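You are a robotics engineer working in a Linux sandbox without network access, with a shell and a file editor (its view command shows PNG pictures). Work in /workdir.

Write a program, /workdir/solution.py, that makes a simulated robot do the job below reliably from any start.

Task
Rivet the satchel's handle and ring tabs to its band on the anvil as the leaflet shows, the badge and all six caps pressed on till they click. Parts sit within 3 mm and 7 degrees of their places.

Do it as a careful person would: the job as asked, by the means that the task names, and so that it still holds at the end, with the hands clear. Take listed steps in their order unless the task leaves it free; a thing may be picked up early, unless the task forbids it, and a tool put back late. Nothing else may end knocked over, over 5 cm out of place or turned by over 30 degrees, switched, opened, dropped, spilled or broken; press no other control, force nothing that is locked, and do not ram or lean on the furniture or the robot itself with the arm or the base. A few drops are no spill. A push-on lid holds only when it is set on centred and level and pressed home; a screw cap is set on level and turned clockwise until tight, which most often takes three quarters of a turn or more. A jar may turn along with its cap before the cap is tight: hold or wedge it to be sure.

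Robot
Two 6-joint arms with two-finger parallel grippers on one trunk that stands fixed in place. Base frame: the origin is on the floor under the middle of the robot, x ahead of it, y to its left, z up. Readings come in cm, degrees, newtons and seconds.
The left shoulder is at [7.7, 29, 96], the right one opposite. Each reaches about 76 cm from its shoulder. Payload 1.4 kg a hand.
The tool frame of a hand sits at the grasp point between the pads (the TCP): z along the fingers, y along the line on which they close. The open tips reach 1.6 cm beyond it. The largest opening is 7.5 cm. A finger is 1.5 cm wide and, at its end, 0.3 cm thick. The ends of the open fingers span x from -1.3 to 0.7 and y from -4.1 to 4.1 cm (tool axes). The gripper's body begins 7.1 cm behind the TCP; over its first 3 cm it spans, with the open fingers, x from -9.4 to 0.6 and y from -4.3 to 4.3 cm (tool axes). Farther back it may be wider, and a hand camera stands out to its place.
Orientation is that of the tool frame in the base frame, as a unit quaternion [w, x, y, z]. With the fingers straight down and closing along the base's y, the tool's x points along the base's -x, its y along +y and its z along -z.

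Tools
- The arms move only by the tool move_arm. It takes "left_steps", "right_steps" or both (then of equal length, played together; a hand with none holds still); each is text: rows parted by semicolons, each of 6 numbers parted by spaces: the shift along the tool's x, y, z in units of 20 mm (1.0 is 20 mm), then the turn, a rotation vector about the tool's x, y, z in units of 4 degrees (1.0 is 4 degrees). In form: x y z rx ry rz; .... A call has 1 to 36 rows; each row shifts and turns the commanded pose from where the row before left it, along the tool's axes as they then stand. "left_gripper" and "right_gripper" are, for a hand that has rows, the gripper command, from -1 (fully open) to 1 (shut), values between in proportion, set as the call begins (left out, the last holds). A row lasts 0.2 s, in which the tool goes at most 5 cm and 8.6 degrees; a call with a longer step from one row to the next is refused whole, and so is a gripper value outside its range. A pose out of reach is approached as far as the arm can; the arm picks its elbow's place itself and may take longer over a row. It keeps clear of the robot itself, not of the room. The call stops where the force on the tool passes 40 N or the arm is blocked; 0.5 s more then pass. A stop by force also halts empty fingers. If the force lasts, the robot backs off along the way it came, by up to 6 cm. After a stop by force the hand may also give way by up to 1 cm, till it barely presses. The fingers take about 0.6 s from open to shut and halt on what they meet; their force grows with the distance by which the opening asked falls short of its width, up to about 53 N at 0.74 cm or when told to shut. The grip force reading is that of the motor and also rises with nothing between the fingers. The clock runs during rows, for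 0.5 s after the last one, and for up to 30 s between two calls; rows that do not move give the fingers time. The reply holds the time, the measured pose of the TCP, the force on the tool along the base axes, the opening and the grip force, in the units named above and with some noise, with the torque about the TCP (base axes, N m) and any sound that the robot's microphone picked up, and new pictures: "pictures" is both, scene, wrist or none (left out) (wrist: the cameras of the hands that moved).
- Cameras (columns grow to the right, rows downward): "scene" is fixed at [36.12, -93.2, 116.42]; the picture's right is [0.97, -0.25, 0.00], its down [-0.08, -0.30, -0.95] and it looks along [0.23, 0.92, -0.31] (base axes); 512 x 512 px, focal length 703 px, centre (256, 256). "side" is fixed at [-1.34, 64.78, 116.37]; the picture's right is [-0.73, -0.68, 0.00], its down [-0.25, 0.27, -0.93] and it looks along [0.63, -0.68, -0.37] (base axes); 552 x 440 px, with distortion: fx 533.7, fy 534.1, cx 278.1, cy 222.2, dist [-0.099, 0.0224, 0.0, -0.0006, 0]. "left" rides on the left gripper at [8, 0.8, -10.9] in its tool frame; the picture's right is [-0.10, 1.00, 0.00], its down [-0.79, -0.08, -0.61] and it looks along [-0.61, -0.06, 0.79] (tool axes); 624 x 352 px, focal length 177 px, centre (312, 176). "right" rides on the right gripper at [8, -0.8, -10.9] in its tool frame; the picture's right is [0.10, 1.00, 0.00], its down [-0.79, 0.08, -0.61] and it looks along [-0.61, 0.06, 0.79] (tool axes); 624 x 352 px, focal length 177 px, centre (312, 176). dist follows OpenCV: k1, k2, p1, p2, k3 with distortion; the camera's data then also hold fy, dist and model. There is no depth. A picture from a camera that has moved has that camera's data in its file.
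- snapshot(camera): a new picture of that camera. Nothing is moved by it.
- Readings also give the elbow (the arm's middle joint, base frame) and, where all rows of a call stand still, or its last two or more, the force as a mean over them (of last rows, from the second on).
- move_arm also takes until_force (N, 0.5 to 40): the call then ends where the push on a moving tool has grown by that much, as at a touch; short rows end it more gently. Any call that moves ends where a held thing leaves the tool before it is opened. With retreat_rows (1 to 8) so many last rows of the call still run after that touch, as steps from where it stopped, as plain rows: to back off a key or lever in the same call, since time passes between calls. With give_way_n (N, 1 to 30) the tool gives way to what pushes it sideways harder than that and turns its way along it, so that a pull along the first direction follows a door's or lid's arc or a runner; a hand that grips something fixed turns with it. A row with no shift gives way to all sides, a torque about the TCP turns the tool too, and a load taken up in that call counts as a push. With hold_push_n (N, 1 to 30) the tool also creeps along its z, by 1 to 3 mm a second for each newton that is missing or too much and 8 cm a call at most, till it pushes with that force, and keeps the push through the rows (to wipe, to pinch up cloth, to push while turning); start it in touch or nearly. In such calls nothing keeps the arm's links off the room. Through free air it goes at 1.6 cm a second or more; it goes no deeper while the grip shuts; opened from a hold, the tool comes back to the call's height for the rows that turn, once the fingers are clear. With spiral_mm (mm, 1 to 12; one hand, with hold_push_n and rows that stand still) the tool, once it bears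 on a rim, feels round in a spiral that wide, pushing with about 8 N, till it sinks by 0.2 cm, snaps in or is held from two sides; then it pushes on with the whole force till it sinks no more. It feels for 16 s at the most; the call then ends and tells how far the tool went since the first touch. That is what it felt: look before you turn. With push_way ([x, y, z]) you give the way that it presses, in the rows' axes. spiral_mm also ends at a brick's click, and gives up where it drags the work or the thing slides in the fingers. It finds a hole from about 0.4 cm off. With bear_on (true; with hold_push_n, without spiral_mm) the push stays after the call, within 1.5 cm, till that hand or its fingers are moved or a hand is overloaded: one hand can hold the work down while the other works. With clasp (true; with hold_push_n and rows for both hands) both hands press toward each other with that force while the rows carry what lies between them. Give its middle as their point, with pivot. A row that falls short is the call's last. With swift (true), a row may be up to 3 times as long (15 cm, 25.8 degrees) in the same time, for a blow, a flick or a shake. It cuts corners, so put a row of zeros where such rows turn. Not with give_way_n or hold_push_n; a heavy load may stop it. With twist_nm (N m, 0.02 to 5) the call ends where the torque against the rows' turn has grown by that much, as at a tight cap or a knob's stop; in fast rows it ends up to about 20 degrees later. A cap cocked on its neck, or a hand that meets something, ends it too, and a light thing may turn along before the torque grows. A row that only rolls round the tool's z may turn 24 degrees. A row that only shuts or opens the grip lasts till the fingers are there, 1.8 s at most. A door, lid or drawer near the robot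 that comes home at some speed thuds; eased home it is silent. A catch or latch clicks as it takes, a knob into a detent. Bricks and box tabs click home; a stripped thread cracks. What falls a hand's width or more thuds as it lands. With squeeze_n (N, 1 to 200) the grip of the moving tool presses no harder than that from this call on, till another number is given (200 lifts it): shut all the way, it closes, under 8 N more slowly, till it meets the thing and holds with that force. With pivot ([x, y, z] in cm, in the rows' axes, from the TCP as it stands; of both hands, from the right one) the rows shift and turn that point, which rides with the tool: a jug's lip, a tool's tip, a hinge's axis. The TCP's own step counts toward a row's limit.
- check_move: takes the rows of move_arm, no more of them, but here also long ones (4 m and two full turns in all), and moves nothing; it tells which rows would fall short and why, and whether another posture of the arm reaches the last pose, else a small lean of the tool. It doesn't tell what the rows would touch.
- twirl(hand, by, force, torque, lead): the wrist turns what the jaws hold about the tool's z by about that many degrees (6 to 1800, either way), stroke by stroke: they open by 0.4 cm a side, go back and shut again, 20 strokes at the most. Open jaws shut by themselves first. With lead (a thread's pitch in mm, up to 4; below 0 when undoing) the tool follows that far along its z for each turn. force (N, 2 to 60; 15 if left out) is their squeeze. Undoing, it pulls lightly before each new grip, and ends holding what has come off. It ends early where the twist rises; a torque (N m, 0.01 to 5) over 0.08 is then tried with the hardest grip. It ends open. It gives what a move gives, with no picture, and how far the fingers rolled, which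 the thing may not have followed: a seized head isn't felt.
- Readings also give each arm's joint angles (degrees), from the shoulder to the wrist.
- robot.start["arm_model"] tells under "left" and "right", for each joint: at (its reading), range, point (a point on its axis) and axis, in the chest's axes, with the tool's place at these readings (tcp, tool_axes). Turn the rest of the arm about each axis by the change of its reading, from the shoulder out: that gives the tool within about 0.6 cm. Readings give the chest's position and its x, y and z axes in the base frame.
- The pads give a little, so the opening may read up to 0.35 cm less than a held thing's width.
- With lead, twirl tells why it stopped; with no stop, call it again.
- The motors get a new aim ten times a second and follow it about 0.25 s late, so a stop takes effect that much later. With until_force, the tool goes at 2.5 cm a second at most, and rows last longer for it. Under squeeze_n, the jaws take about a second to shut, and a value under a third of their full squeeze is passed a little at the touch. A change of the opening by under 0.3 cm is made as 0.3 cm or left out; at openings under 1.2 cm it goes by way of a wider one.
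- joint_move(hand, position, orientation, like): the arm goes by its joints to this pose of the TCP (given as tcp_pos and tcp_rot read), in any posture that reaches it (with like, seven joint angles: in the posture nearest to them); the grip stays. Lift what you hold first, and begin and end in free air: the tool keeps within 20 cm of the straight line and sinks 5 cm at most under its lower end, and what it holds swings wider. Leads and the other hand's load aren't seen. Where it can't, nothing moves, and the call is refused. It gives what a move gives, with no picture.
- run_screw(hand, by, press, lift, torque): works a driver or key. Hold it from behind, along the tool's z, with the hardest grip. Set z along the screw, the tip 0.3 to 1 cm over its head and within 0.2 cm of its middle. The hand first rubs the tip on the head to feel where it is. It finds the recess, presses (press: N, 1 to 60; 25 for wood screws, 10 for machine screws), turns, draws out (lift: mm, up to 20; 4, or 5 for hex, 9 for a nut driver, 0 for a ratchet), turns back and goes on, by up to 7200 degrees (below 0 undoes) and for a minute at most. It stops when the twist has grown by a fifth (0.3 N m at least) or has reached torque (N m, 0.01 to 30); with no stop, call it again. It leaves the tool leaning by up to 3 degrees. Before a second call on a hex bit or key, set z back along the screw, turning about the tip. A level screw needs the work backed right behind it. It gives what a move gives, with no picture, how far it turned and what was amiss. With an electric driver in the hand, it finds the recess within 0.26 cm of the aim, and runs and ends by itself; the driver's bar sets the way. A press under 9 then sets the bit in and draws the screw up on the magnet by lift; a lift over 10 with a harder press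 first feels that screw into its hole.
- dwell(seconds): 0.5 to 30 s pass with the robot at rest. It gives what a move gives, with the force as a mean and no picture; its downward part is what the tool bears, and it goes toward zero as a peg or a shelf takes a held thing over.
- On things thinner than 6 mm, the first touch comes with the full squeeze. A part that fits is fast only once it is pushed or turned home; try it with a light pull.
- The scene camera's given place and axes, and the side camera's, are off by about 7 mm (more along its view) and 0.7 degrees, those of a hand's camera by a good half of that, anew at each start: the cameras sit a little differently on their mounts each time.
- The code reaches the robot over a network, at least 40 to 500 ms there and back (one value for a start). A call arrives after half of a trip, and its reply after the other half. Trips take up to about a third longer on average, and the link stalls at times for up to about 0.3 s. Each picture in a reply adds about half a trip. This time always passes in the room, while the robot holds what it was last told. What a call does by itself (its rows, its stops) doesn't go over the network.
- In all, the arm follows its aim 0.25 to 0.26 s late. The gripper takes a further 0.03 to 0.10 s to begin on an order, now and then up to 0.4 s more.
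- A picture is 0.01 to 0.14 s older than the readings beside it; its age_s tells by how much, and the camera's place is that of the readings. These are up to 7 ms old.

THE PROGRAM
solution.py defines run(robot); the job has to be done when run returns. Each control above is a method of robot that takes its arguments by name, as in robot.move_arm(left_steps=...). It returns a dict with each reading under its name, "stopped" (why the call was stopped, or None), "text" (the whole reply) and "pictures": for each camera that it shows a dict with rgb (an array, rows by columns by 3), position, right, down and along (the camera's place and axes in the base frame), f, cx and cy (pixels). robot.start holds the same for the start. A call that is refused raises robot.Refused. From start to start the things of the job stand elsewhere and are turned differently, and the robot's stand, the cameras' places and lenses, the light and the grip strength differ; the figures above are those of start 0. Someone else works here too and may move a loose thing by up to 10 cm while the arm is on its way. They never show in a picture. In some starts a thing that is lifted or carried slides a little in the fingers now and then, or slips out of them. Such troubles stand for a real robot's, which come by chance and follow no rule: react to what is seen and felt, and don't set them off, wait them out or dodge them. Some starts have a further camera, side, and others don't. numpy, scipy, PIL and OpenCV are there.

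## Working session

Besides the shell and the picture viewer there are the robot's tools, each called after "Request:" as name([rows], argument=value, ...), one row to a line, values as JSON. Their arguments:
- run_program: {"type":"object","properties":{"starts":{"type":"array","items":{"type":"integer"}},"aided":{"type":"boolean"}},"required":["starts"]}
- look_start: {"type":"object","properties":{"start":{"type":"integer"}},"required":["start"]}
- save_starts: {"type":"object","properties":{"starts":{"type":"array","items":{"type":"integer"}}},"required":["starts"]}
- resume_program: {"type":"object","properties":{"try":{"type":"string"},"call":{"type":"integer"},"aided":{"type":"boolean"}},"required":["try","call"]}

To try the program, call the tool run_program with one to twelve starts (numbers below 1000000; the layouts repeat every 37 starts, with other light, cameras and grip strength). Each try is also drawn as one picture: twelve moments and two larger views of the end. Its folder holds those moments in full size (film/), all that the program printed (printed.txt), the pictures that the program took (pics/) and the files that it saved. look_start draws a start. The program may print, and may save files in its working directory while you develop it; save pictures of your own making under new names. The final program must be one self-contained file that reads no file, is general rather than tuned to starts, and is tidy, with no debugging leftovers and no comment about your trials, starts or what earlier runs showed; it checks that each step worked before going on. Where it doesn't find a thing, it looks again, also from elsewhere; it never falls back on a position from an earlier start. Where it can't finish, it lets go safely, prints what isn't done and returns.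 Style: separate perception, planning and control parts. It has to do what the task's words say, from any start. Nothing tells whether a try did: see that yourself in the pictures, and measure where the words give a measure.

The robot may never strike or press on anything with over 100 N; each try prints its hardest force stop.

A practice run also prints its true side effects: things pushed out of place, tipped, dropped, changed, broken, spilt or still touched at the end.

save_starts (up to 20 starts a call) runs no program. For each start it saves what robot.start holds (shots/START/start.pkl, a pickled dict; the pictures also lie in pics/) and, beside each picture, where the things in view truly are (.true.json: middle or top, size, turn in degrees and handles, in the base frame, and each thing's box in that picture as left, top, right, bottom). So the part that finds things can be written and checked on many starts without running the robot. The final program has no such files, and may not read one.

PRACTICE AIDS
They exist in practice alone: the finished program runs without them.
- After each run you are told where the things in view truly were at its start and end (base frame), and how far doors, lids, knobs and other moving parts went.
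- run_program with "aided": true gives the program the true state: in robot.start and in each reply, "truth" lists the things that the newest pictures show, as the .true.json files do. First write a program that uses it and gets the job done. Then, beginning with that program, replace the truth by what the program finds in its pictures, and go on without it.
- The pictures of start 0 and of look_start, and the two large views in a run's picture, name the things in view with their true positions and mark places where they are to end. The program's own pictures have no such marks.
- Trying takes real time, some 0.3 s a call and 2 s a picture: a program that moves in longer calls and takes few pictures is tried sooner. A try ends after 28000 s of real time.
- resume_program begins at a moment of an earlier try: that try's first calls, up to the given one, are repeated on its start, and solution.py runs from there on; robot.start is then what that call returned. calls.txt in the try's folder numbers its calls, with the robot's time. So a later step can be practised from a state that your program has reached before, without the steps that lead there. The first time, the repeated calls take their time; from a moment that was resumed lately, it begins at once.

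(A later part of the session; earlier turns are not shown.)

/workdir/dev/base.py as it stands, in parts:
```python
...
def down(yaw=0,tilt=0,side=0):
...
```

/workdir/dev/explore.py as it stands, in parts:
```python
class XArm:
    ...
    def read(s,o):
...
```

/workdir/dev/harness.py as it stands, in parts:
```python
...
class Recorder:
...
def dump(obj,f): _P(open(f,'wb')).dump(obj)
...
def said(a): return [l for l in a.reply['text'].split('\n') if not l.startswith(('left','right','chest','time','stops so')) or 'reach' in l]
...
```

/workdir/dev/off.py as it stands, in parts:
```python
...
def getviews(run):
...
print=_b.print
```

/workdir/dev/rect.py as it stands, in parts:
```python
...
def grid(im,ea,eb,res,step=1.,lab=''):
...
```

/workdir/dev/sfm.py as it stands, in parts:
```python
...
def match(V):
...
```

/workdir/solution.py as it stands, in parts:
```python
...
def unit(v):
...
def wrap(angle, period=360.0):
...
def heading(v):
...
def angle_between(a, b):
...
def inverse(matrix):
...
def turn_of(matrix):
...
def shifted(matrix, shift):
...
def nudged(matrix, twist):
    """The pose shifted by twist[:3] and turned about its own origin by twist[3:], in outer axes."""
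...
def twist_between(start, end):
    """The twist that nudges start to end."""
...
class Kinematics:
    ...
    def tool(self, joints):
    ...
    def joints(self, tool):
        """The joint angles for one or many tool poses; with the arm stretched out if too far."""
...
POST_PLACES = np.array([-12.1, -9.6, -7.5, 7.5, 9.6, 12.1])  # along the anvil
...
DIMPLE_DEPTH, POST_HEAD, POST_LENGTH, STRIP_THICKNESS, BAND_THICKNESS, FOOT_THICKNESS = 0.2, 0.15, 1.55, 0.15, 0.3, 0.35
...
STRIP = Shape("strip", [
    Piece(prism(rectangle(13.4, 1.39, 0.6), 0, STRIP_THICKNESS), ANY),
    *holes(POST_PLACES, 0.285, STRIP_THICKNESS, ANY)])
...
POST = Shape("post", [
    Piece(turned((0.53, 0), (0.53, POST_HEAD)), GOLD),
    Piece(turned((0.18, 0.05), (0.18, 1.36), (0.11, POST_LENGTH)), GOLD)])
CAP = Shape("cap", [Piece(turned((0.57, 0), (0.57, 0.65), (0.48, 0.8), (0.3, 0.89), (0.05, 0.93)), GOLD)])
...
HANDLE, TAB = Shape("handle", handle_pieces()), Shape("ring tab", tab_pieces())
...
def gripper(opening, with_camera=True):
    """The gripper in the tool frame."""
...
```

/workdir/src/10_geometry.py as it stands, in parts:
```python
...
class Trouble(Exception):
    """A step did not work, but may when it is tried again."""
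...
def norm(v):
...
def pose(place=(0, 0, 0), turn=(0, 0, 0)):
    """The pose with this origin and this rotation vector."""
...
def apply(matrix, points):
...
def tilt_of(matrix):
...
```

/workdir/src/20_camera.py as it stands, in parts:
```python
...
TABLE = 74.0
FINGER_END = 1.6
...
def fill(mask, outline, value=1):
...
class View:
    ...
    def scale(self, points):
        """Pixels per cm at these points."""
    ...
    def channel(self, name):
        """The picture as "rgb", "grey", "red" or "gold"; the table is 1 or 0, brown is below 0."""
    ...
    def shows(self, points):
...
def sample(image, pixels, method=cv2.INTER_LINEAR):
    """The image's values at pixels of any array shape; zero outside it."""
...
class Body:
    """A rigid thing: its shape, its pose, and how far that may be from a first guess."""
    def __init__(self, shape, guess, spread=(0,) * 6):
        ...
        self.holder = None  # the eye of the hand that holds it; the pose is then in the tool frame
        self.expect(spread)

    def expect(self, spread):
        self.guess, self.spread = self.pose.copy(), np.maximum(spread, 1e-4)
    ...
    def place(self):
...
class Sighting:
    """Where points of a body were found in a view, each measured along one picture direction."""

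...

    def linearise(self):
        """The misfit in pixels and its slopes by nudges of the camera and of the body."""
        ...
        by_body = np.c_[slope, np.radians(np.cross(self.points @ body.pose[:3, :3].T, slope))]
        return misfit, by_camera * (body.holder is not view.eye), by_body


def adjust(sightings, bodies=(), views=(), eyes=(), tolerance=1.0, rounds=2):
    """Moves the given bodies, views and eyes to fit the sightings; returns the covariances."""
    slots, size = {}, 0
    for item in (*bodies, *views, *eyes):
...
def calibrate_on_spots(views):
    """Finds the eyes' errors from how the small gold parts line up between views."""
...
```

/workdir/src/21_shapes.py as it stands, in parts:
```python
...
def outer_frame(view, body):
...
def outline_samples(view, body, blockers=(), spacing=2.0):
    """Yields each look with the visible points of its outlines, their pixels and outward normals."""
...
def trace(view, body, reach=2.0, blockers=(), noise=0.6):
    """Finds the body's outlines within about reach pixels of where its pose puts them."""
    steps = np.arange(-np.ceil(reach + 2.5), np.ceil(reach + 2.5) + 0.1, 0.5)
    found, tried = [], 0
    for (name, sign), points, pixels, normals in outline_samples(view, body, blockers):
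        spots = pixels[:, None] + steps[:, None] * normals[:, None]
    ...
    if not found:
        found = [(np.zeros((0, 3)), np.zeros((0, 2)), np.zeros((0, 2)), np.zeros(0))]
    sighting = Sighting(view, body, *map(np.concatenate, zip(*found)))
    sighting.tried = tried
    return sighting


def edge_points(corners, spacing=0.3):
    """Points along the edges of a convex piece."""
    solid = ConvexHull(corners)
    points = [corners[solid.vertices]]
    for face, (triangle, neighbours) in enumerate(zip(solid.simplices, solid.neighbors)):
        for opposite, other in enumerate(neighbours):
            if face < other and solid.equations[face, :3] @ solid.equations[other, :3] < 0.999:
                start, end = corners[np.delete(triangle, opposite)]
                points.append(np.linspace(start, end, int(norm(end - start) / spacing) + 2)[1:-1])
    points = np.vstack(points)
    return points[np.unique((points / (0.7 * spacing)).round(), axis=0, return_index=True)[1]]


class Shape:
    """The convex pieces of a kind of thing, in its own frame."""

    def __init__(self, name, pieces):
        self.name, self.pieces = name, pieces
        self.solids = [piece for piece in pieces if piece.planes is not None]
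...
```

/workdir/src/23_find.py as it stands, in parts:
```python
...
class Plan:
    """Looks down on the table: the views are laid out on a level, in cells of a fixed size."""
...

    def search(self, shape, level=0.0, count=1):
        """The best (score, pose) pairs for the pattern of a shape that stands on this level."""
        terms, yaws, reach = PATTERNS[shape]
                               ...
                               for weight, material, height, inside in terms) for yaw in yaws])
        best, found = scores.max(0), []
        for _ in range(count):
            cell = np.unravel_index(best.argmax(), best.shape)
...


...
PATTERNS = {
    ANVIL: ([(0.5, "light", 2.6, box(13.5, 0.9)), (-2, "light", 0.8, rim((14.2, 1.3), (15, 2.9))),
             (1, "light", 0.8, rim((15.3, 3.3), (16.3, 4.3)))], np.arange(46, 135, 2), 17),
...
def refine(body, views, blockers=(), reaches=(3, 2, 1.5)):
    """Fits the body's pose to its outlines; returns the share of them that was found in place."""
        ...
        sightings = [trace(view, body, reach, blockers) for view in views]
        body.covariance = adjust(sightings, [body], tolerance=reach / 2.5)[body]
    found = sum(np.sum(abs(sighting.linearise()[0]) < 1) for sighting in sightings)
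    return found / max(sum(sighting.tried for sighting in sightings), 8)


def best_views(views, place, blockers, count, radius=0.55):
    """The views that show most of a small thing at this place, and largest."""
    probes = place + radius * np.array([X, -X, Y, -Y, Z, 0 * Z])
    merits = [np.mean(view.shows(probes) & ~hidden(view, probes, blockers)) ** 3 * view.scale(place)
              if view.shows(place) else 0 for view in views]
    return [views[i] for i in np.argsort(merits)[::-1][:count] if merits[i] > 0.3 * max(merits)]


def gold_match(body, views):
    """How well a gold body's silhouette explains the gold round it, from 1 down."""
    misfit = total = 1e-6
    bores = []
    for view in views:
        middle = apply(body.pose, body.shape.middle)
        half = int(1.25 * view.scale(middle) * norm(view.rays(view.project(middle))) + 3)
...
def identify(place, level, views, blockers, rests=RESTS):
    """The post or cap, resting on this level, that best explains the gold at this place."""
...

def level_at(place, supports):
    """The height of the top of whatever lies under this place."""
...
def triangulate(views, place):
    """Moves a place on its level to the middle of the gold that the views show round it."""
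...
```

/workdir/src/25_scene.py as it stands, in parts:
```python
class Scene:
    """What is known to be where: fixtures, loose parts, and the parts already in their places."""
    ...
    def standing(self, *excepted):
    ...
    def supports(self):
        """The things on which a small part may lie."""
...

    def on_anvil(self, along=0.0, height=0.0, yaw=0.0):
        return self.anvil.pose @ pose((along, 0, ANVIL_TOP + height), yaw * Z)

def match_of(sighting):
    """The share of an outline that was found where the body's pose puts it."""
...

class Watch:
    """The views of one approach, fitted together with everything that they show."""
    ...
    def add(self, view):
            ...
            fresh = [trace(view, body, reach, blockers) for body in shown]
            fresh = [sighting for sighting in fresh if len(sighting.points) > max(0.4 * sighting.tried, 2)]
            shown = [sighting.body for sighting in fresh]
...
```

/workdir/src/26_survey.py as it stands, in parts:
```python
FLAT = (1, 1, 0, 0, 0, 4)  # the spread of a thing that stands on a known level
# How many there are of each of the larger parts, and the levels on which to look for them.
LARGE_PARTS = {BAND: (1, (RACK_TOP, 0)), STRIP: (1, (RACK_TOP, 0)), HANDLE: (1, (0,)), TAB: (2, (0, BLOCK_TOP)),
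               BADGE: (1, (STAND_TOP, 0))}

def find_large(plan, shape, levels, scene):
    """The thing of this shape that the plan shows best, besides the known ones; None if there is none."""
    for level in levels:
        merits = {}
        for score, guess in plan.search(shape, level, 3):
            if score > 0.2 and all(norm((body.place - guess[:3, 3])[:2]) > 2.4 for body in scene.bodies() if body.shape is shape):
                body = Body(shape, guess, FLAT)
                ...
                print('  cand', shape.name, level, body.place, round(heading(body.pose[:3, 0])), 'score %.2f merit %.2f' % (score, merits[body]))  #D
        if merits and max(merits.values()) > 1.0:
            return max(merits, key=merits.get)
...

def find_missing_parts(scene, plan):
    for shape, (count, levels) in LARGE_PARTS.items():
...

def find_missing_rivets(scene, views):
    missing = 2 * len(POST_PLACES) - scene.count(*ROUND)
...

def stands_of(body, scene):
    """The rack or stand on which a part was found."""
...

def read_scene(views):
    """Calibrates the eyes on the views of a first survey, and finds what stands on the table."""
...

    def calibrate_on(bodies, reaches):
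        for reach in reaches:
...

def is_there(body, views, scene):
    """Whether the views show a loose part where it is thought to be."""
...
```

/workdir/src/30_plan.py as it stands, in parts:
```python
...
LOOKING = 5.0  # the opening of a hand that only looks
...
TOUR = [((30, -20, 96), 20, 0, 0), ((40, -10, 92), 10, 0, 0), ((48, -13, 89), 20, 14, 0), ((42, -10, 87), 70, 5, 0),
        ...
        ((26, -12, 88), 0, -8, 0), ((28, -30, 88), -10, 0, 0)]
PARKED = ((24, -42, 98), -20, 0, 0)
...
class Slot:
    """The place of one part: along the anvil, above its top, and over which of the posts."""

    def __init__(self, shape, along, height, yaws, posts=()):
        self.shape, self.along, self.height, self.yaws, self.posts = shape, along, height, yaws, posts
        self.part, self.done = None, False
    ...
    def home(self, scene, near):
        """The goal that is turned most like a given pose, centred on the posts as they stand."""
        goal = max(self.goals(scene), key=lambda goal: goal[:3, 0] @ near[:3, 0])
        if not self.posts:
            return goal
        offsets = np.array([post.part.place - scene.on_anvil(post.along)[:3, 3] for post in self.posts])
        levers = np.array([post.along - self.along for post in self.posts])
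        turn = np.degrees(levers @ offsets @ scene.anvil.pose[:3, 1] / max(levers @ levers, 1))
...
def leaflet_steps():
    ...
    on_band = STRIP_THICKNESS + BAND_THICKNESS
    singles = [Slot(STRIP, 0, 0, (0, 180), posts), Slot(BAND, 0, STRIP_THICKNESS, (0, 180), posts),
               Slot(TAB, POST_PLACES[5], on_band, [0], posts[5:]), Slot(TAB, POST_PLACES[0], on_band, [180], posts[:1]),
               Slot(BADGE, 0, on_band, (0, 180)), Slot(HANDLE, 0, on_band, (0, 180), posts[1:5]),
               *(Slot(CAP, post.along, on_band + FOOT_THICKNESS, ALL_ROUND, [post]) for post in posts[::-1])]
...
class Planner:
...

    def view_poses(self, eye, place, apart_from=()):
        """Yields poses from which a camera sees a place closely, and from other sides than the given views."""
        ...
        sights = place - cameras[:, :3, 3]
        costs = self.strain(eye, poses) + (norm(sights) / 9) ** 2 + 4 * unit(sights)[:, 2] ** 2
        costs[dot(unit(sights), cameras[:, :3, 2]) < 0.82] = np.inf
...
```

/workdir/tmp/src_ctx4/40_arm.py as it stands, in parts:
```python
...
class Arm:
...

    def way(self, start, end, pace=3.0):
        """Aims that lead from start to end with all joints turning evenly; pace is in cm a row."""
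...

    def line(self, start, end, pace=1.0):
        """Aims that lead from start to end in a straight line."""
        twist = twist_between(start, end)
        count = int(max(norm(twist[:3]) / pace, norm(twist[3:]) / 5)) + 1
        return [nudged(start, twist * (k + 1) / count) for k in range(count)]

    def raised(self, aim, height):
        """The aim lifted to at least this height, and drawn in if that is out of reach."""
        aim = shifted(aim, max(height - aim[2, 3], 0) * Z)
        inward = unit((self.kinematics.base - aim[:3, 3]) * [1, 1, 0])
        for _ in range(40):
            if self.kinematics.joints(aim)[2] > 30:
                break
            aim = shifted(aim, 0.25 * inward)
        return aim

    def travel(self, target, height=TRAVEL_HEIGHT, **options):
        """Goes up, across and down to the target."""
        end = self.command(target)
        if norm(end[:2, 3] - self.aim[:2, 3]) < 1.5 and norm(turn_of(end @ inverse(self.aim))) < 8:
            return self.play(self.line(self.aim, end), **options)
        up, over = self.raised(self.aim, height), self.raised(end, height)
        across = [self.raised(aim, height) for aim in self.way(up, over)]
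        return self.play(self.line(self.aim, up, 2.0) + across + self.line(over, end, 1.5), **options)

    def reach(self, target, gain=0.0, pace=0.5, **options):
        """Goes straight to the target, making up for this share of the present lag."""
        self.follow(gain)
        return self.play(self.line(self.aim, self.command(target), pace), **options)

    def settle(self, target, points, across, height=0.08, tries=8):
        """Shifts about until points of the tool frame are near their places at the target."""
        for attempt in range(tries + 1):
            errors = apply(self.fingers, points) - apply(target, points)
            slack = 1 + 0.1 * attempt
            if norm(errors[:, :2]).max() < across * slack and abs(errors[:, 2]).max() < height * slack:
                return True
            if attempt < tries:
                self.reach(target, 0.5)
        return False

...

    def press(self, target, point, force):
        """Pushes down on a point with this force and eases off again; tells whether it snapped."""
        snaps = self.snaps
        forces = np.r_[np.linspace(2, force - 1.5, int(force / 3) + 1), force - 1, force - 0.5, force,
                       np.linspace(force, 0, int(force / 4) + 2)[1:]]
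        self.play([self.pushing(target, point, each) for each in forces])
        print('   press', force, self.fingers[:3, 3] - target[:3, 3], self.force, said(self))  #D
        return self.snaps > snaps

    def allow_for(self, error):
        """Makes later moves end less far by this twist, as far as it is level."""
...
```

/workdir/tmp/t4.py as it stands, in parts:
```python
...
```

```bash
cd /workdir && sed -i 's/ANVIL: (\[(0.5, "light", 2.6/ANVIL: ([(1, "light", 2.6/' src/23_find.py && (python3 tmp/t4.py 0 1 2 3 4 5 > tmp/o1.txt 2>&1 &  python3 tmp/t4.py 8 14 17 22 28 35 > tmp/o2.txt 2>&1; wait); cat > tmp/sum.py <<'E'
import sys,re
p=None; line=''
for l in sys.stdin:
    m=re.match(r'\s+cand (.*?) ([\d.]+) \[.*score (\S+) merit (\S+)',l)
    if m:
        if m[1]!=p: line+=' '+m[1].split()[-1][:5]; p=m[1]
        line+=' %s/%s'%(m[3].lstrip('0'),m[4])
    elif l.startswith('rivets'): line+=' R:'+' '.join(re.findall(r', (0\.\d+|1\.\d+)\)',l)).replace('0.','.')
    elif l.startswith('=='): print(l.strip()[:12],re.findall(r"'(?:post|cap)': \d",l),line); line=''
    else: print(l,end='')
E
cat tmp/o1.txt tmp/o2.txt | python3 tmp/sum.py
```

```text
== 0 t 38 [' ["'post': 6", "'cap': 6"]  anvil .51/1.41 .42/1.16 .41/1.10 block .95/1.41 .64/0.83 .64/0.84 band .83/1.51 .71/1.11 .71/1.11 strip .59/1.42 .43/1.04 .41/1.00 handl .67/1.31 .35/0.66 .31/0.72 tab .71/1.46 .56/0.92 .55/0.84 .56/0.92 .55/0.84 .49/0.69 .49/0.73 .49/0.64 badge .66/1.58 .50/0.95 .42/0.84 R:.85 .92 .9 .9 .7 .77 .85 .88 .68 .62 .87 .64
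== 1 t 32 [' ["'post': 7", "'cap': 4"]  anvil .75/1.47 .64/1.24 .64/1.24 block .95/1.57 .61/0.91 .61/0.89 band .85/1.45 .73/1.13 .72/1.13 strip .48/1.25 .39/0.50 .38/0.53 handl .67/1.34 .33/0.64 .32/0.64 tab .80/1.59 .68/1.40 .56/0.84 .68/1.40 .56/0.84 badge .53/1.48 .43/0.80 .40/0.91 R:.96 .79 .89 .86 .85 .88 .88 .84 .78 .86 .72
== 2 t 30 [' ["'post': 5", "'cap': 5"]  anvil .65/1.58 .60/1.36 .58/1.36 block .94/1.75 .62/1.09 .62/1.04 band .87/1.55 .74/1.16 .73/1.17 strip .65/1.44 .42/0.98 .38/0.94 handl .78/1.51 .40/0.64 .38/0.51 tab .81/1.59 .77/1.53 .57/0.92 .77/1.53 .57/0.92 badge .72/1.64 .54/1.03 .49/0.73 R:.9 .81 .92 .9 .9 .89 .84 .65 .9 .71
== 3 t 31 [' ["'post': 6", "'cap': 6"]  anvil .66/1.54 .59/1.34 .56/1.31 block .96/1.69 .63/1.04 .61/0.98 band .88/1.58 .75/1.20 .75/1.20 strip .61/1.42 .40/1.01 .39/1.01 handl .75/1.45 .36/0.46 .36/0.50 tab .78/1.57 .75/1.44 .58/0.88 .75/1.44 .58/0.88 badge .70/1.67 .56/1.11 .51/0.73 R:.85 .94 .9 .9 .76 .83 .6 .73 .89 .92 .84 .84
== 4 t 30 [' ["'post': 5", "'cap': 6"]  anvil .69/1.60 .58/1.28 .57/1.27 block .92/1.54 .60/0.95 .59/0.86 band .88/1.63 .75/1.24 .75/1.28 strip .76/1.57 .48/1.01 .42/1.04 handl .83/1.57 .44/0.61 .40/0.49 tab .90/1.74 .86/1.68 .57/0.91 .86/1.68 .57/0.91 badge .84/1.82 .68/1.07 .63/0.89 R:.94 .95 .92 .94 .87 .81 .79 .92 .88 .9 .76
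== 5 t 30 [' ["'post': 7", "'cap': 5"]  anvil .35/1.28 .29/1.02 .28/1.06 block .93/1.57 .61/1.00 .60/0.88 band .85/1.56 .73/1.17 .72/1.17 strip .58/1.44 .42/1.09 .35/1.06 handl .66/1.30 .39/0.70 .38/0.67 tab .74/1.45 .56/0.94 .55/0.90 .56/0.94 .55/0.90 .47/0.73 .46/0.78 badge .64/1.59 .59/1.01 .56/0.90 R:.92 .84 .9 .9 .84 .81 .78 .9 .76 .72 .65 .74
== 8 t 35 [' ["'post': 7", "'cap': 5"]  anvil .69/1.34 .65/1.21 .61/1.19 block .96/1.52 .63/0.91 .63/0.88 band .85/1.48 .74/1.14 .73/1.10 strip .48/1.32 .38/1.07 .37/0.60 handl .64/1.33 .38/0.47 .34/0.65 tab .79/1.57 .76/1.49 .56/0.81 .76/1.49 .56/0.81 badge .65/1.54 .48/0.82 .43/0.71 R:.74 .8 .92 .89 .91 .67 .96 .7 .82 1.06 .63 .79
== 14 t 28 [ ["'post': 8", "'cap': 3"]  anvil .43/1.29 .36/1.08 .35/1.08 block .94/1.54 .64/0.96 .62/0.97 band .75/1.41 .63/1.08 .61/1.06 strip .54/1.38 .35/1.03 .35/1.04 handl .66/1.37 .35/0.61 .32/0.58 tab .75/1.51 .70/1.46 .56/0.91 .70/1.46 .56/0.91 badge .68/1.62 .61/1.12 .59/0.86 R:.78 .87 .82 .77 .91 .81 .77 .74 .78 .79 .77
== 17 t 30 [ ["'post': 8", "'cap': 4"]  anvil .62/1.40 .54/1.23 .51/1.19 block .96/1.56 .62/0.95 .62/0.90 band .83/1.45 .71/1.12 .71/1.12 strip .53/1.37 .37/0.49 .36/1.01 handl .69/1.37 .41/0.63 .34/0.56 tab .76/1.57 .59/1.22 .58/0.82 .59/1.22 .58/0.82 badge .66/1.62 .49/0.85 .43/1.03 R:.91 .87 .87 .94 .78 .63 .83 .83 .73 .84 .91 .62
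== 22 t 35 [ ["'post': 6", "'cap': 6"]  anvil .65/1.60 .56/1.33 .53/1.27 block .94/1.43 .64/0.91 .63/0.85 band .87/1.61 .75/1.22 .74/1.21 strip .70/1.59 .45/1.06 .41/1.09 handl .74/1.45 .39/0.63 .38/0.52 tab .57/0.91 .56/0.92 .51/0.83 .46/0.76 .45/0.72 .44/0.66 .57/0.91 .56/0.92 .51/0.83 .46/0.76 .45/0.72 .44/0.66 badge .64/1.58 .54/1.09 .49/1.06 R:.93 .83 .93 .84 1.12 .91 .79 .9 .92 .78 .9 .79
== 28 t 29 [ ["'post': 6", "'cap': 3"]  anvil .46/1.31 .38/1.08 .37/1.09 block .95/1.49 .63/0.93 .62/0.97 band .82/1.46 .71/1.11 .69/1.09 strip .64/1.46 .42/1.04 .41/1.06 handl .61/1.21 .40/0.61 .36/0.63 tab .64/1.40 .62/1.22 .57/0.89 .62/1.22 .57/0.89 badge .60/1.54 .58/1.02 .52/0.91 R:.89 .91 .78 .72 .91 .71 .88 .77 .77
== 35 t 32 [ ["'post': 9", "'cap': 1"]  anvil .65/1.55 .55/1.27 .55/1.29 block .96/1.45 .63/0.86 .62/0.86 band .86/1.58 .73/1.20 .73/1.21 strip .72/1.54 .47/1.08 .46/1.11 handl .72/1.40 .41/0.71 .36/0.46 tab .65/1.18 .57/0.86 .57/0.87 .57/0.86 .57/0.87 .56/0.68 .56/0.61 .56/0.66 badge .74/1.71 .67/0.98 .64/0.85 R:.75 .86 .64 .71 .83 .93 .82 .83 .74 .77
```

```bash
cd /workdir && python3 - <<'E'
s=open('src/23_find.py').read()
s=s.replace('''    def search(self, shape, level=0.0, count=1):
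        """The best (score, pose) pairs for the pattern of a shape that stands on this level."""''','''    def search(self, shape, level, count, known):
        """The best (score, pose) pairs for a shape that stands on this level, beside the known bodies."""''')
s=s.replace('''        best, found = scores.max(0), []
''','''        taken = np.zeros(self.grid.shape[:2], np.uint8)
        for body in known:
            for piece in body.shape.solids:
                fill(taken, (apply(body.pose, piece.corners)[:, :2] - self.grid[0, 0]) / self.cell)
        best, found = scores.max(0) - cv2.dilate(taken, np.ones((9, 9))), []
''')
open('src/23_find.py','w').write(s)
s=open('src/26_survey.py').read()
s=s.replace('''plan.search(shape, level, 3):
            if score > 0.2 and all(norm((body.place - guess[:3, 3])[:2]) > 2.4 for body in scene.bodies() if body.shape is shape):''','''plan.search(shape, level, 3, known):
            if score > 0.2:''')
s=s.replace('''    for level in levels:
        merits = {}
''','''    known = [body for body in scene.loose + scene.placed if body.holder is None]
    for level in levels:
        merits = {}
''')
s=s.replace('''HANDLE: (1, (0,)), TAB: (2, (0, BLOCK_TOP)),
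               BADGE: (1, (STAND_TOP, 0))}''','''HANDLE: (1, (0,)),
               BADGE: (1, (STAND_TOP, 0)), TAB: (2, (0, BLOCK_TOP))}''')
s=s.replace("max(merits.values()) > 1.0","max(merits.values()) > 1.12")
a=s.index('def read_scene'); b=s.index('def is_there')
s=s[:a]+'''def calibrate_on(bodies, views, blockers, reaches, marks=(), spots=()):
    """Fits the eyes' errors, the views and the bodies together."""
    eyes = list({view.eye: 0 for view in views})
    for reach in reaches:
        outlines = [trace(view, body, reach, blockers, noise=1) for view in views for body in bodies
                    if body.shape.radius > 5 or view.shows(body.place) and view.scale(body.place) > 6]
        adjust([*spots, *outlines], [*bodies, *marks], views, eyes, tolerance=reach / 3)


def read_scene(views):
    """Calibrates the eyes on the views of a first survey, and finds the larger things on the table."""
    scene = Scene()
    for eye in {view.eye: 0 for view in views}:
        fit_fingers(eye, [view for view in views if view.eye is eye])
    marks, spots = calibrate_on_spots(views)
    scene.anvil = find_large(Plan(views, 0.25, (22, -36), (72, 42)), ANVIL, [0], scene)
    if scene.anvil is None:
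        raise Trouble("the anvil is not to be seen")
    scene.fixtures.append(scene.anvil)
    calibrate_on([scene.anvil], views, [], (3, 2, 1.5), marks, spots)
    plan = Plan(views)
    scene.fixtures += filter(None, [find_large(plan, BLOCK, [0], scene)])
    find_missing_parts(scene, plan)
    calibrate_on([body for body in scene.bodies() if body.shape.radius > 5 and body.shape is not RACK],
                 views, scene.bodies(), (2, 1.5), marks, spots)
    for body in scene.loose:
        refine(body, views, scene.bodies(), (2, 1.5))
    return scene


def recalibrate(scene, views):
    """Improves the eyes' errors with everything that has been found since the first survey."""
    bodies = [body for body in scene.bodies() if body.shape not in (RACK, STAND) and tilt_of(body.pose) < 5]
    for body in bodies:
        body.expect((1, 1, 0, 0, 0, 0 if body.shape in ROUND else 4))
    calibrate_on(bodies, views, scene.bodies(), (2, 1.5))


'''+s[b:]
a=s.index('def find_missing_parts'); b=s.index('def find_missing_rivets'); c=s.index('def stands_of'); d=s.index('def calibrate_on(')
s=s[:a]+'''def find_stand(body, views, scene):
    """Adds the rack or stand on which a part was found, if it is not known yet."""
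    shape, height, sides = {BADGE: (STAND, STAND_TOP, [0]), BAND: (RACK, RACK_TOP, [-3.25, 3.25])}[body.shape]
    if body.place[2] > TABLE + 1 and all(other.shape is not shape for other in scene.fixtures):
        stands = [Body(shape, body.pose @ pose((0, side, -height)), FLAT) for side in sides]
        scene.fixtures.append(max(stands, key=lambda stand: refine(stand, views, scene.bodies(), (4, 3, 2))))


def find_missing_parts(scene, plan):
    for shape, (count, levels) in LARGE_PARTS.items():
        for _ in range(count - scene.count(shape)):
            scene.loose += filter(None, [find_large(plan, shape, levels, scene)])
    for body in scene.loose:
        if body.shape in (BADGE, BAND):
            find_stand(body, plan.views, scene)


'''+s[b:c]+s[d:]
open('src/26_survey.py','w').write(s)
E
grep -n "travel\|def raised\|TRAVEL" src/*.py | head -20
```

```text
src/40_arm.py:13:    TRAVEL_HEIGHT = TABLE + 12.0
src/40_arm.py:84:    def raised(self, aim, height):
src/40_arm.py:94:    def travel(self, target, height=TRAVEL_HEIGHT, **options):
src/50_hands.py:15:            self.arm.travel(pointing((24, 42 * side, 98), 20 * side))
src/50_hands.py:27:        self.arm.travel(target, look=True, **options)
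src/50_hands.py:40:            self.use(arm.eye).travel(target, self.scene.height_near(place) + 4, opening=LOOKING, look=True)
```

```bash
cd /workdir && python3 - <<'E'
s=open('src/21_shapes.py').read()
a=s.index('    found, tried = [], 0\n'); b=s.index('def edge_points')
s=s[:a]+'''    found = [(np.zeros((0, 3)), np.zeros((0, 2)), np.zeros((0, 2)), np.zeros(0))]
    for (name, sign), points, pixels, normals in outline_samples(view, body, blockers):
        spots = pixels[:, None] + steps[:, None] * normals[:, None]
        sideways = normals[:, None, ::-1] * [0.7, -0.7]
        profile = sum(sample(view.channel(name), spots + k * sideways) for k in (-1, 0, 1)) / 3
        change = profile[:, :-3] - profile[:, 3:]
        change = np.maximum(sign * change, 0) if sign else norm(change) / np.sqrt(3)
        offsets = (steps[:-3] + steps[3:]) / 2
        peak = np.argmax(change * np.exp(-0.5 * (offsets / reach) ** 2) * (abs(offsets) <= reach + 0.5), 1)
        near = abs(offsets - offsets[peak, None]) <= 1.6
        strength = np.max(change * near, 1) + 1e-6
        weight = np.maximum(change - 0.5 * strength[:, None], 0) * near + 1e-9
        shift = weight @ offsets / weight.sum(1)
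        found.append((points, normals, pixels + shift[:, None] * normals,
                      np.where(strength > 0.04, noise * np.hypot(1, 0.08 / strength), np.inf)))
    return Sighting(view, body, *map(np.concatenate, zip(*found)))


def match_of(sightings):
    """The share of the outlines that was found where the body's pose puts them."""
    return sum(sighting.hits().sum() for sighting in sightings) / max(sum(len(s.points) for s in sightings), 8)


'''+s[b:]
open('src/21_shapes.py','w').write(s)
s=open('src/20_camera.py').read()
s=s.replace('''        return misfit, by_camera * (body.holder is not view.eye), by_body
''','''        return misfit, by_camera * (body.holder is not view.eye), by_body

    def hits(self):
        """Which of the points were found where the body's pose puts them."""
        return np.isfinite(self.noise) & (abs(self.linearise()[0]) < 1)
''').replace('each measured along one picture direction."""','each measured along one picture direction;\n    the noise of those that were not found is infinite."""')
open('src/20_camera.py','w').write(s)
s=open('src/23_find.py').read()
a=s.index('        body.covariance = adjust'); b=s.index('def best_views')
s=s[:a]+'''        adjust(sightings, [body], tolerance=reach / 2.5)
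    body.sightings = sightings  #D
    return match_of(sightings)


def refine_from(starts, body, views, blockers, spread, enough=0.75):
    """Fits the body's pose from each of the starts until one matches well; keeps the best."""
    best = (-1, None)
    for start in starts:
        body.pose = start
        body.expect(spread)
        best = max(best, (refine(body, views, blockers, (4, 3, 2, 1.5, 1.5)), body.pose), key=lambda pair: pair[0])
        if best[0] > enough:
            break
    body.pose = best[1]
    return best[0]


'''+s[b:]
s=s.replace('''def level_at(''','''def reidentify(body, views, blockers):
    """What a post or cap turns out to be in these views, and how well that explains them."""
    level = apply(body.pose, body.shape.corners)[:, 2].min()
    return identify(triangulate(views, np.r_[apply(body.pose, 0.45 * Z)[:2], level + 0.45]), level, views, blockers)


def level_at(''')
open('src/23_find.py','w').write(s)
s=open('src/25_scene.py').read()
a=s.index('def match_of'); b=s.index('class Watch')
s=s[:a]+s[b:]
s=s.replace("fresh = [sighting for sighting in fresh if len(sighting.points) > max(0.4 * sighting.tried, 2)]","fresh = [s for s in fresh if np.isfinite(s.noise).sum() > max(0.4 * len(s.points), 2)]")
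s=s.replace('''    def on_anvil(''','''    def forget(self, body):
        for bodies in (self.loose, self.placed):
            if body in bodies:
                bodies.remove(body)

    def on_anvil(''')
open('src/25_scene.py','w').write(s)
s=open('src/26_survey.py').read()
a=s.index('def is_there')
s=s[:a]+'''def is_gone(body, views, scene):
    """Whether the views show that a loose part is not where it is thought to be."""
    middle, others = apply(body.pose, body.shape.middle), scene.standing(body)
    seeing = [view for view in best_views(views, middle, others, 4) if view.scale(middle) > 6]
    if not seeing:
        return False
    if body.shape in ROUND:
        return reidentify(body, seeing, others)[0] < 0.45
    body.expect((0.3, 0.3, 0, 0, 0, 2))
    return refine(body, seeing, others) < 0.5


def take_stock(scene, views):
    """Forgets the loose parts that the views show to be gone, and looks for all that are missing."""
    print('gone', [(b.shape.name, b.place) for b in scene.loose if is_gone(b, views, scene)])  #D
    scene.loose = [body for body in scene.loose if not is_gone(body, views, scene)]
    find_missing_parts(scene, Plan(views))
    find_missing_rivets(scene, views)
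'''
open('src/26_survey.py','w').write(s)

s=open('src/30_plan.py').read()
s=s.replace('and over which of the posts."""','and the slots on whose parts it is centred."""')
s=s.replace("yaws, posts=()):\n        self.shape, self.along, self.height, self.yaws, self.posts = shape, along, height, yaws, posts","yaws, anchors=()):\n        self.shape, self.along, self.height, self.yaws, self.anchors = shape, along, height, yaws, anchors")
s=s.replace("centred on the posts as they stand","centred on the anchors as they stand").replace("if not self.posts:","if not self.anchors:")
s=s.replace("[post.part.place - scene.on_anvil(post.along)[:3, 3] for post in self.posts]","[slot.part.place - scene.on_anvil(slot.along)[:3, 3] for slot in self.anchors]").replace("[post.along - self.along for post in self.posts]","[slot.along - self.along for slot in self.anchors]")
s=s.replace('''    singles = [Slot(STRIP, 0, 0, (0, 180), posts), Slot(BAND, 0, STRIP_THICKNESS, (0, 180), posts),
''','''    band = Slot(BAND, 0, STRIP_THICKNESS, (0, 180), posts)
    singles = [Slot(STRIP, 0, 0, (0, 180), posts), band,
''').replace("Slot(BADGE, 0, on_band, (0, 180))","Slot(BADGE, 0, on_band, (0, 180), [band])")
open('src/30_plan.py','w').write(s)

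s=open('src/40_arm.py').read()
s=s.replace("    TRAVEL_HEIGHT = TABLE + 12.0\n","")
a=s.index('    def way('); b=s.index('    def reach(')
s=s[:a]+'''    def line(self, start, end, pace=1.0):
        """Aims that lead from start to end in a straight line; pace is in cm a row."""
        twist = twist_between(start, end)
        count = int(max(norm(twist[:3]) / pace, norm(twist[3:]) / 7.5)) + 1
        return [nudged(start, twist * (k + 1) / count) for k in range(count)]

    def raised(self, aim, floor, corners):
        """The aim lifted until these corners of the tool frame are above the floor, and drawn in
        if that is out of reach."""
        lowest = apply(self.eye.fingers(self.kinematics.joints(aim)), corners)[:, 2].min()
        aim = shifted(aim, max(floor - lowest, 0) * Z)
        inward = unit((self.kinematics.base - aim[:3, 3]) * [1, 1, 0])
        for _ in range(40):
            if self.kinematics.joints(aim)[2] > 30:
                break
            aim = shifted(aim, 0.25 * inward)
        return aim

    def route(self, start, end, floor, corners):
        """Aims that lead up, across with all joints turning evenly, and down."""
        twist = twist_between(start, end)
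        if norm(twist[:2]) < 1.5 and norm(twist[3:]) < 8:
            return self.line(start, end)
        first, last = self.kinematics.joints(start), self.kinematics.joints(end)
        count = int(max(norm(twist[:3]) / 3, norm(twist[3:]) / 6, abs(last - first).max() / 6)) + 2
        across = [self.raised(self.kinematics.tool(joints), floor, corners) for joints in np.linspace(first, last, count)]
        aims = self.line(start, across[0], 2.0) + across[:1]
        for aim in across[1:] + across[-1:]:
            aims += self.line(aims[-1], aim, 4.5)
        return aims + self.line(aims[-1], end, 1.5)

    def travel(self, target, floor, corners, **options):
        if not self.play(self.route(self.aim, self.command(target), floor, corners), **options):
            print('TRAVEL', said(self))  #D
            raise Trouble("the %s arm was stopped on its way" % self.hand)

    def can_travel(self, targets, floor, corners):
        """Whether the robot would let the arm travel to these targets, one after the other."""
        start, rows = self.aim, []
        for target in targets:
            aims = self.route(self.aim, self.command(target), floor, corners)
            rows += [self.row(aims[k]) for k in np.unique(np.linspace(0, len(aims) - 1, 14).round().astype(int))]
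        self.aim = start
        text = self.robot.check_move(**{self.hand + "_steps": ";".join(rows)})["text"]
        if "short" in text: print('  refused', self.hand, text[:150])  #D
        return "short" not in text

'''+s[b:]
a=s.index('    def press('); b=s.index('    def allow_for')
s=s[:a]+'''    def press(self, target, point, force):
        """Leans on a point, pushes briefly with this force and eases off; tells whether it snapped."""
        snaps, aims = self.snaps, [self.aim]
        for each in (*np.arange(3, min(force, 20), 3), force, force, force / 2, force / 4, 2):
            aims += self.line(aims[-1], self.pushing(target, point, each), 3.5)
        self.play(aims[1:])
        print('   press', force, self.fingers[:3, 3] - target[:3, 3], self.force, said(self))  #D
        return self.snaps > snaps

'''+s[b:]
open('src/40_arm.py','w').write(s)
E
cat > src/50_hands.py <<'E'


class Astray(Trouble):
    """A part is not where, or not what, it was thought to be."""

    def __init__(self, body, place):
        super().__init__("a %s is not where it should be" % body.shape.name)
        self.body, self.place = body, place


class Hands:
    """Takes parts up and sets them down, with the pictures guiding the arms."""

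    SQUEEZE = 30

    def __init__(self, robot):
        self.arms = {hand: Arm(robot, hand) for hand in ("right", "left")}
        self.arm = self.arms["left"]
        self.scene = self.planner = self.watch = None
        self.held = self.transfer = self.width = None

    def headroom(self):
        """The height above which the way is free, and the corners of the hand and its load."""
        floor = TABLE + 10 if self.scene is None else max(self.scene.top(), TABLE + 4) + 2
        load = [apply(self.held.pose, self.held.shape.corners)] if self.held else []
        return floor, np.vstack([gripper(LOOKING).corners, *load])

    def go(self, target, **options):
        self.arm.travel(target, *self.headroom(), **options)

    def park(self):
        self.go(station(self.arm.eye, *PARKED))

    def use(self, eye):
        """Makes this eye's arm the working one, and takes the other out of its way."""
        if self.arm.eye is not eye:
            self.park()
        self.arm = self.arms[eye.hand]
        return self.arm

    def can_go(self, eye, *targets):
        return self.use(eye).can_travel(targets, *self.headroom())

    def first_possible(self, transfers):
        """The first of the transfers that the robot would let its arm make, or None."""
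        refused = []
        for transfer in itertools.islice(transfers, 400):
            targets = np.array([transfer.start, transfer.goal]) @ transfer.grasp.fingers
            if all(eye is not transfer.eye or abs(targets - other)[:, :3, :3].max() > 0.2
                   or abs(targets - other).max() > 3 for eye, other in refused):
                if self.can_go(transfer.eye, *targets):
                    return transfer
                refused.append((transfer.eye, targets))
        return None

    def tour(self):
        """Views of the whole table from well above it."""
        views = []
        for arm in self.arms.values():
            self.use(arm.eye)
            for stop in TOUR:
                self.go(station(arm.eye, *stop), rest=4, opening=7.5, look=True)
                views.append(arm.view())
        return views

    def see(self):
        view = self.watch.add(self.arm.view())
        self.arm.drift = view.slack.copy()
        VV.append(view)  #D
        return view

    def visit(self, target, unsure=(), **options):
        """Goes to the target and has a first look from there."""
        self.go(target, look=True, **options)
        self.watch = Watch(self.scene, unsure)
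        return self.see()

    def look_round(self, place, count, unsure=()):
        """Up to so many near views of a place, from different sides."""
        views, self.watch = [], Watch(self.scene, unsure)
        for _ in range(count):
            options = heapq.merge(*(self.planner.view_poses(arm.eye, place, views, 3 * (arm is not self.arm))
                                    for arm in self.arms.values()), key=lambda option: option[0])
            for _, eye, target in itertools.islice(options, 30):
                if self.can_go(eye, target):
                    self.go(target, opening=LOOKING, look=True)
                    views.append(self.see())
                    break
        return views

    def pick(self, body, transfer):
        arm, grasp = self.use(transfer.eye), transfer.grasp
        body.pose = transfer.start

        def above(height):
            return shifted(body.pose @ grasp.fingers, height * Z)

        views = [self.visit(above(3), [body], opening=grasp.opening)]
        body.expect((1, 1, 0.02, 0, 0, 0 if body.shape in ROUND and tilt_of(body.pose) % 140 < 40 else 4))
        match = refine(body, views, self.scene.bodies(), (6, 4, 3, 2, 1.5))
        if body.shape in ROUND: print('  gold %.2f' % gold_match(body, views), describe(reidentify(body, views, self.scene.standing(body))))  #D
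        print(' seen q %.2f' % match, twist_between(transfer.start, body.pose), dmatch(body), TR(arm, body))  #D
        if match < 0.4:
            raise Astray(body, transfer.start[:3, 3])
        arm.reach(above(2), 1)
        arm.reach(above(1.2), 0.6, look=True)
        views.append(self.see())
        match = refine(body, views, self.scene.bodies(), (2, 1.5))
        arm.reach(above(0.5), 0.5)
        arm.reach(above(0), 0.4)
        arm.settle(above(0), [FINGER_END * Z], 0.12)
        print(' at grasp q %.2f' % match, 'err', twist_between(above(0), arm.fingers), arm.force)  #D
        arm.grip(0, self.SQUEEZE, look=True)
        print(' shut w %.2f of %.2f' % (arm.opening, grasp.width), said(arm))  #D
        if not 0.75 * grasp.width - 0.1 < arm.opening < grasp.width + 0.3:
            arm.grip(grasp.opening)
            raise Astray(body, body.place)
        view = self.see()
        held = inverse(view.fingers) @ body.pose
        body.pose, body.holder = shifted(held, -apply(held, grasp.point_in_part)[1] * Y), arm.eye
        self.held, self.transfer, self.width = body, transfer, arm.opening
        self.check_hold(view)
        arm.lift(2.5)
        self.check_grip()

    def check_grip(self):
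        """Makes sure that the part is still between the fingers."""
        if self.arm.opening < 0.5 * self.width:
            body, self.held = self.held, None
            print('LOST', body.shape.name, self.arm.opening, self.arm.fingers[:3, 3], said(self.arm), TR(self.arm, body))  #D
            raise Astray(body, self.arm.fingers[:3, 3])

    def check_hold(self, view):
        """Finds how the part sits between the fingers, also if it has slid there."""
        self.check_grip()
        body, blockers = self.held, self.scene.bodies()
        spread = (0.1, 0.03, 0.06, 1, 2, 0) if body.shape in ROUND else (0.1, 0.03, 0.08, 0.5, 0.7, 0.5)
        before = body.pose
        body.expect(spread)
        match = refine(body, [view], blockers, (3, 2, 1.5))
        print('  in hand q %.2f' % match, twist_between(before, body.pose), 'w', self.arm.opening, terr(self.arm, body, view))  #D

    def carrying(self, goal):
        """The pose of the fingers that brings the held part to the goal."""
        body, transfer = self.held, self.transfer
        fingers = goal @ inverse(body.pose)
        if body.shape in ROUND:
            spin = turn_of(transfer.goal @ transfer.grasp.fingers @ inverse(fingers)) @ goal[:3, 2]
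            fingers = goal @ pose(turn=spin * Z) @ inverse(body.pose)
        return fingers

    def carry(self, aside=0 * Z):
        """Brings the held part to well above its goal."""
        self.check_hold(self.visit(self.carrying(shifted(self.transfer.goal, 3 * Z + aside))))

    def come_down(self, goal, height):
        """Brings the held part down to this height over goal() in short steps, learning the arm's lag."""
        for step, extra in enumerate((1.0, 0.6, 0.3, 0.0)):
            self.arm.reach(self.carrying(shifted(goal(), (height + extra) * Z)), max(1 / (step + 1), 0.4), look=step == 2)
            if step == 2:
                self.check_hold(self.see())

    def dab(self, goal, gain, points=(0 * Z,), sink=0.0, **options):
        """Sets the held part down lightly at the goal, or as much lower as it may sink; returns how
        far its points then are from the goal, and learns this share of the miss."""
        target = self.carrying(goal)
        self.arm.touch(shifted(target, -sink * Z), goal[:3, 3], max(2.2 - 4.5 * sink, 0), 0.3 + sink, **options)
        self.check_grip()
        errors = apply(self.arm.fingers @ self.held.pose, points) - apply(target @ self.held.pose, points)
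        self.arm.allow_for(gain * twist_between(target, self.arm.fingers))
        print('   dab', errors.ravel(), self.arm.force, *said(self.arm))  #D
        return errors

    def trust_level(self, level):
        """Slides the held part along the camera's line of sight until its origin is on this level."""
        fingers, body = self.arm.fingers, self.held
        place = apply(fingers, body.place)
        ray = place - (fingers @ inverse(self.arm.eye.grip))[:3, 3]
        shift = ray * np.clip(level - place[2], -0.3, 0.3) / min(ray[2], -0.35 * norm(ray))
        print('   ray shift', shift)  #D
        body.pose = shifted(body.pose, (*shift[:2], level - place[2]) @ fingers[:3, :3])

    def feel_for(self, entry, entered, sink, beside, points):
        """Dabs round entry() until the held part has entered. If it sinks only a little when it
        does, a dab beside the entry tells first how high the part stands when it has missed."""
        for first in range(0, 32, 8):
            self.come_down(lambda: shifted(entry(), beside), 0.4)
            if norm(beside):
                self.dab(shifted(entry(), beside), 0.6, look=True)
                self.check_hold(self.see())
                self.trust_level(entry()[2, 3])
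                print('   levelled', terr(self.arm, self.held, VV[-1]))  #D
            for attempt in range(first, first + 8):
                turn = 2.4 * attempt
                offset = 0.03 * np.sqrt(attempt) * np.array([np.cos(turn), np.sin(turn), 0])
                gain = max(0.25, 0.6 / (1 + 0.5 * (attempt - first)))
                if entered(self.dab(shifted(entry(), offset), gain, points, sink) + offset):
                    print('  DABS', self.held.shape.name, self.arm.hand, attempt + 1)  #D
                    return
        raise Trouble("the %s does not go into its place" % self.held.shape.name)

    def let_go(self):
        arm, body = self.arm, self.held
        body.pose, body.holder, self.held = arm.fingers @ body.pose, None, None
        arm.reach(shifted(arm.fingers, 0.1 * Z), opening=self.width + 0.9, rest=3)
        arm.lift(3)

    def set_down(self, goal):
        """Lets the held part go at a goal that needs no fitting."""
        self.come_down(lambda: goal, 0.1)
        self.arm.settle(self.carrying(shifted(goal, 0.05 * Z)), [FINGER_END * Z], 0.4, 0.06, 4)
        self.let_go()

    def press_home(self, body):
        """Presses on a part with the fingertips, harder each time; tells whether it has snapped."""
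        push = self.first_possible(self.planner.transfers(body.pose, [body.pose], pushes_on(body.shape),
                                                          self.scene.standing(body)))
        if push is None:
            raise Trouble("no hand gets at the %s" % body.shape.name)
        arm = self.arm
        print('PUSH', plan_text(body, push), 'r %.0f' % norm((body.place - arm.kinematics.base)[:2]), 'gap', GAP[0])  #D

        def above(height):
            return shifted(push.goal @ push.grasp.fingers, body.place - push.goal[:3, 3] + height * Z)

        self.visit(above(2.5), opening=GAP[0], squeeze_n=200 if GAP[0] else 30)
        for step, height in enumerate((1.6, 1.1, 0.7)):
            arm.reach(above(height), 1 / (step + 1), look=step == 1)
            if step == 1:
                self.see()
        top = body.place + body.shape.corners[:, 2].max() * Z
        snapped, target = False, None
        for force in FORCES:
            for _ in range(6 * (target is None)):
                arm.touch(above(0), top, 2.2)
                error = twist_between(above(0), arm.fingers)
                print('   on top', error[:3], arm.force, arm.opening)  #D
                target = shifted(above(0), error[:3])
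                if norm(error[:2]) < 0.15:
                    break
                arm.allow_for(0.5 * error)
            snapped = arm.press(target, top, force)
            moved = twist_between(target, arm.fingers)
            if snapped or moved[2] < -0.6 or norm(moved[:2]) > 0.6:
                break
            if arm.reply["stopped"] or norm(moved[:2]) > 0.2:
                target = None
        print('  SNAP', body.shape.name, snapped, force)  #D
        arm.lift(2.5)
        return snapped
E
python3 - <<'E'
s=open('/workdir/src/30_plan.py').read()
s=s.replace("def view_poses(self, eye, place, apart_from=()):","def view_poses(self, eye, place, apart_from, extra_cost):").replace("costs = self.strain(eye, poses) + (norm(sights)","costs = extra_cost + self.strain(eye, poses) + (norm(sights)")
s=s.replace('''    def view_poses(''','''    def in_the_way(self):
        """The loose parts that the band would cover or touch on the anvil."""
        inward = inverse(self.scene.anvil.pose)
        return [body for body in self.scene.loose if body.shape in (CAP, TAB)
                and np.all(abs(apply(inward @ body.pose, body.shape.edges))[:, :2] < (15.5, 3.0), 1).any()]

    def sweep_places(self):
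        """Places from whose near views the whole table round the anvil is seen."""
        height = 1.5 if self.scene.count(HANDLE) else 5.5
        return [self.scene.anvil.place + (x, y, height) for x, y in (
            (-12, 22), (10, 22), (10, 8), (-12, 8), (-12, -8), (10, -8), (10, -24), (-12, -24))]

    def view_poses(''')
open('/workdir/src/30_plan.py','w').write(s)
E
cat > src/60_job.py <<'E'


# =============================================================================================
# The job
# =============================================================================================

POST_TIP = POST_LENGTH - DIMPLE_DEPTH  # above the anvil's top
PIN_LENGTH = 0.3


class Job:
    """Fills the slots in the leaflet's order, and checks each step before the next."""

    def __init__(self, robot):
        self.hands = Hands(robot)
        self.steps = leaflet_steps()
        self.slots = [slot for step in self.steps for slot in step]
        self.scene = self.planner = None

    # ---- Knowing where the parts are

    def survey(self):
        views = self.hands.tour()
        self.scene = self.hands.scene = read_scene(views)
        self.planner = self.hands.planner = Planner(self.scene, [arm.eye for arm in self.hands.arms.values()])
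        for place in self.planner.sweep_places():
            views += self.hands.look_round(place, 2)
        take_stock(self.scene, views)
        recalibrate(self.scene, views)
        dump(dict(sc=self.scene, V=views), 'survey.pkl'); stock(self)  #D
        self.examine_doubtful()

    def complete(self):
        return (all(self.scene.count(shape) >= count for shape, (count, _) in LARGE_PARTS.items())
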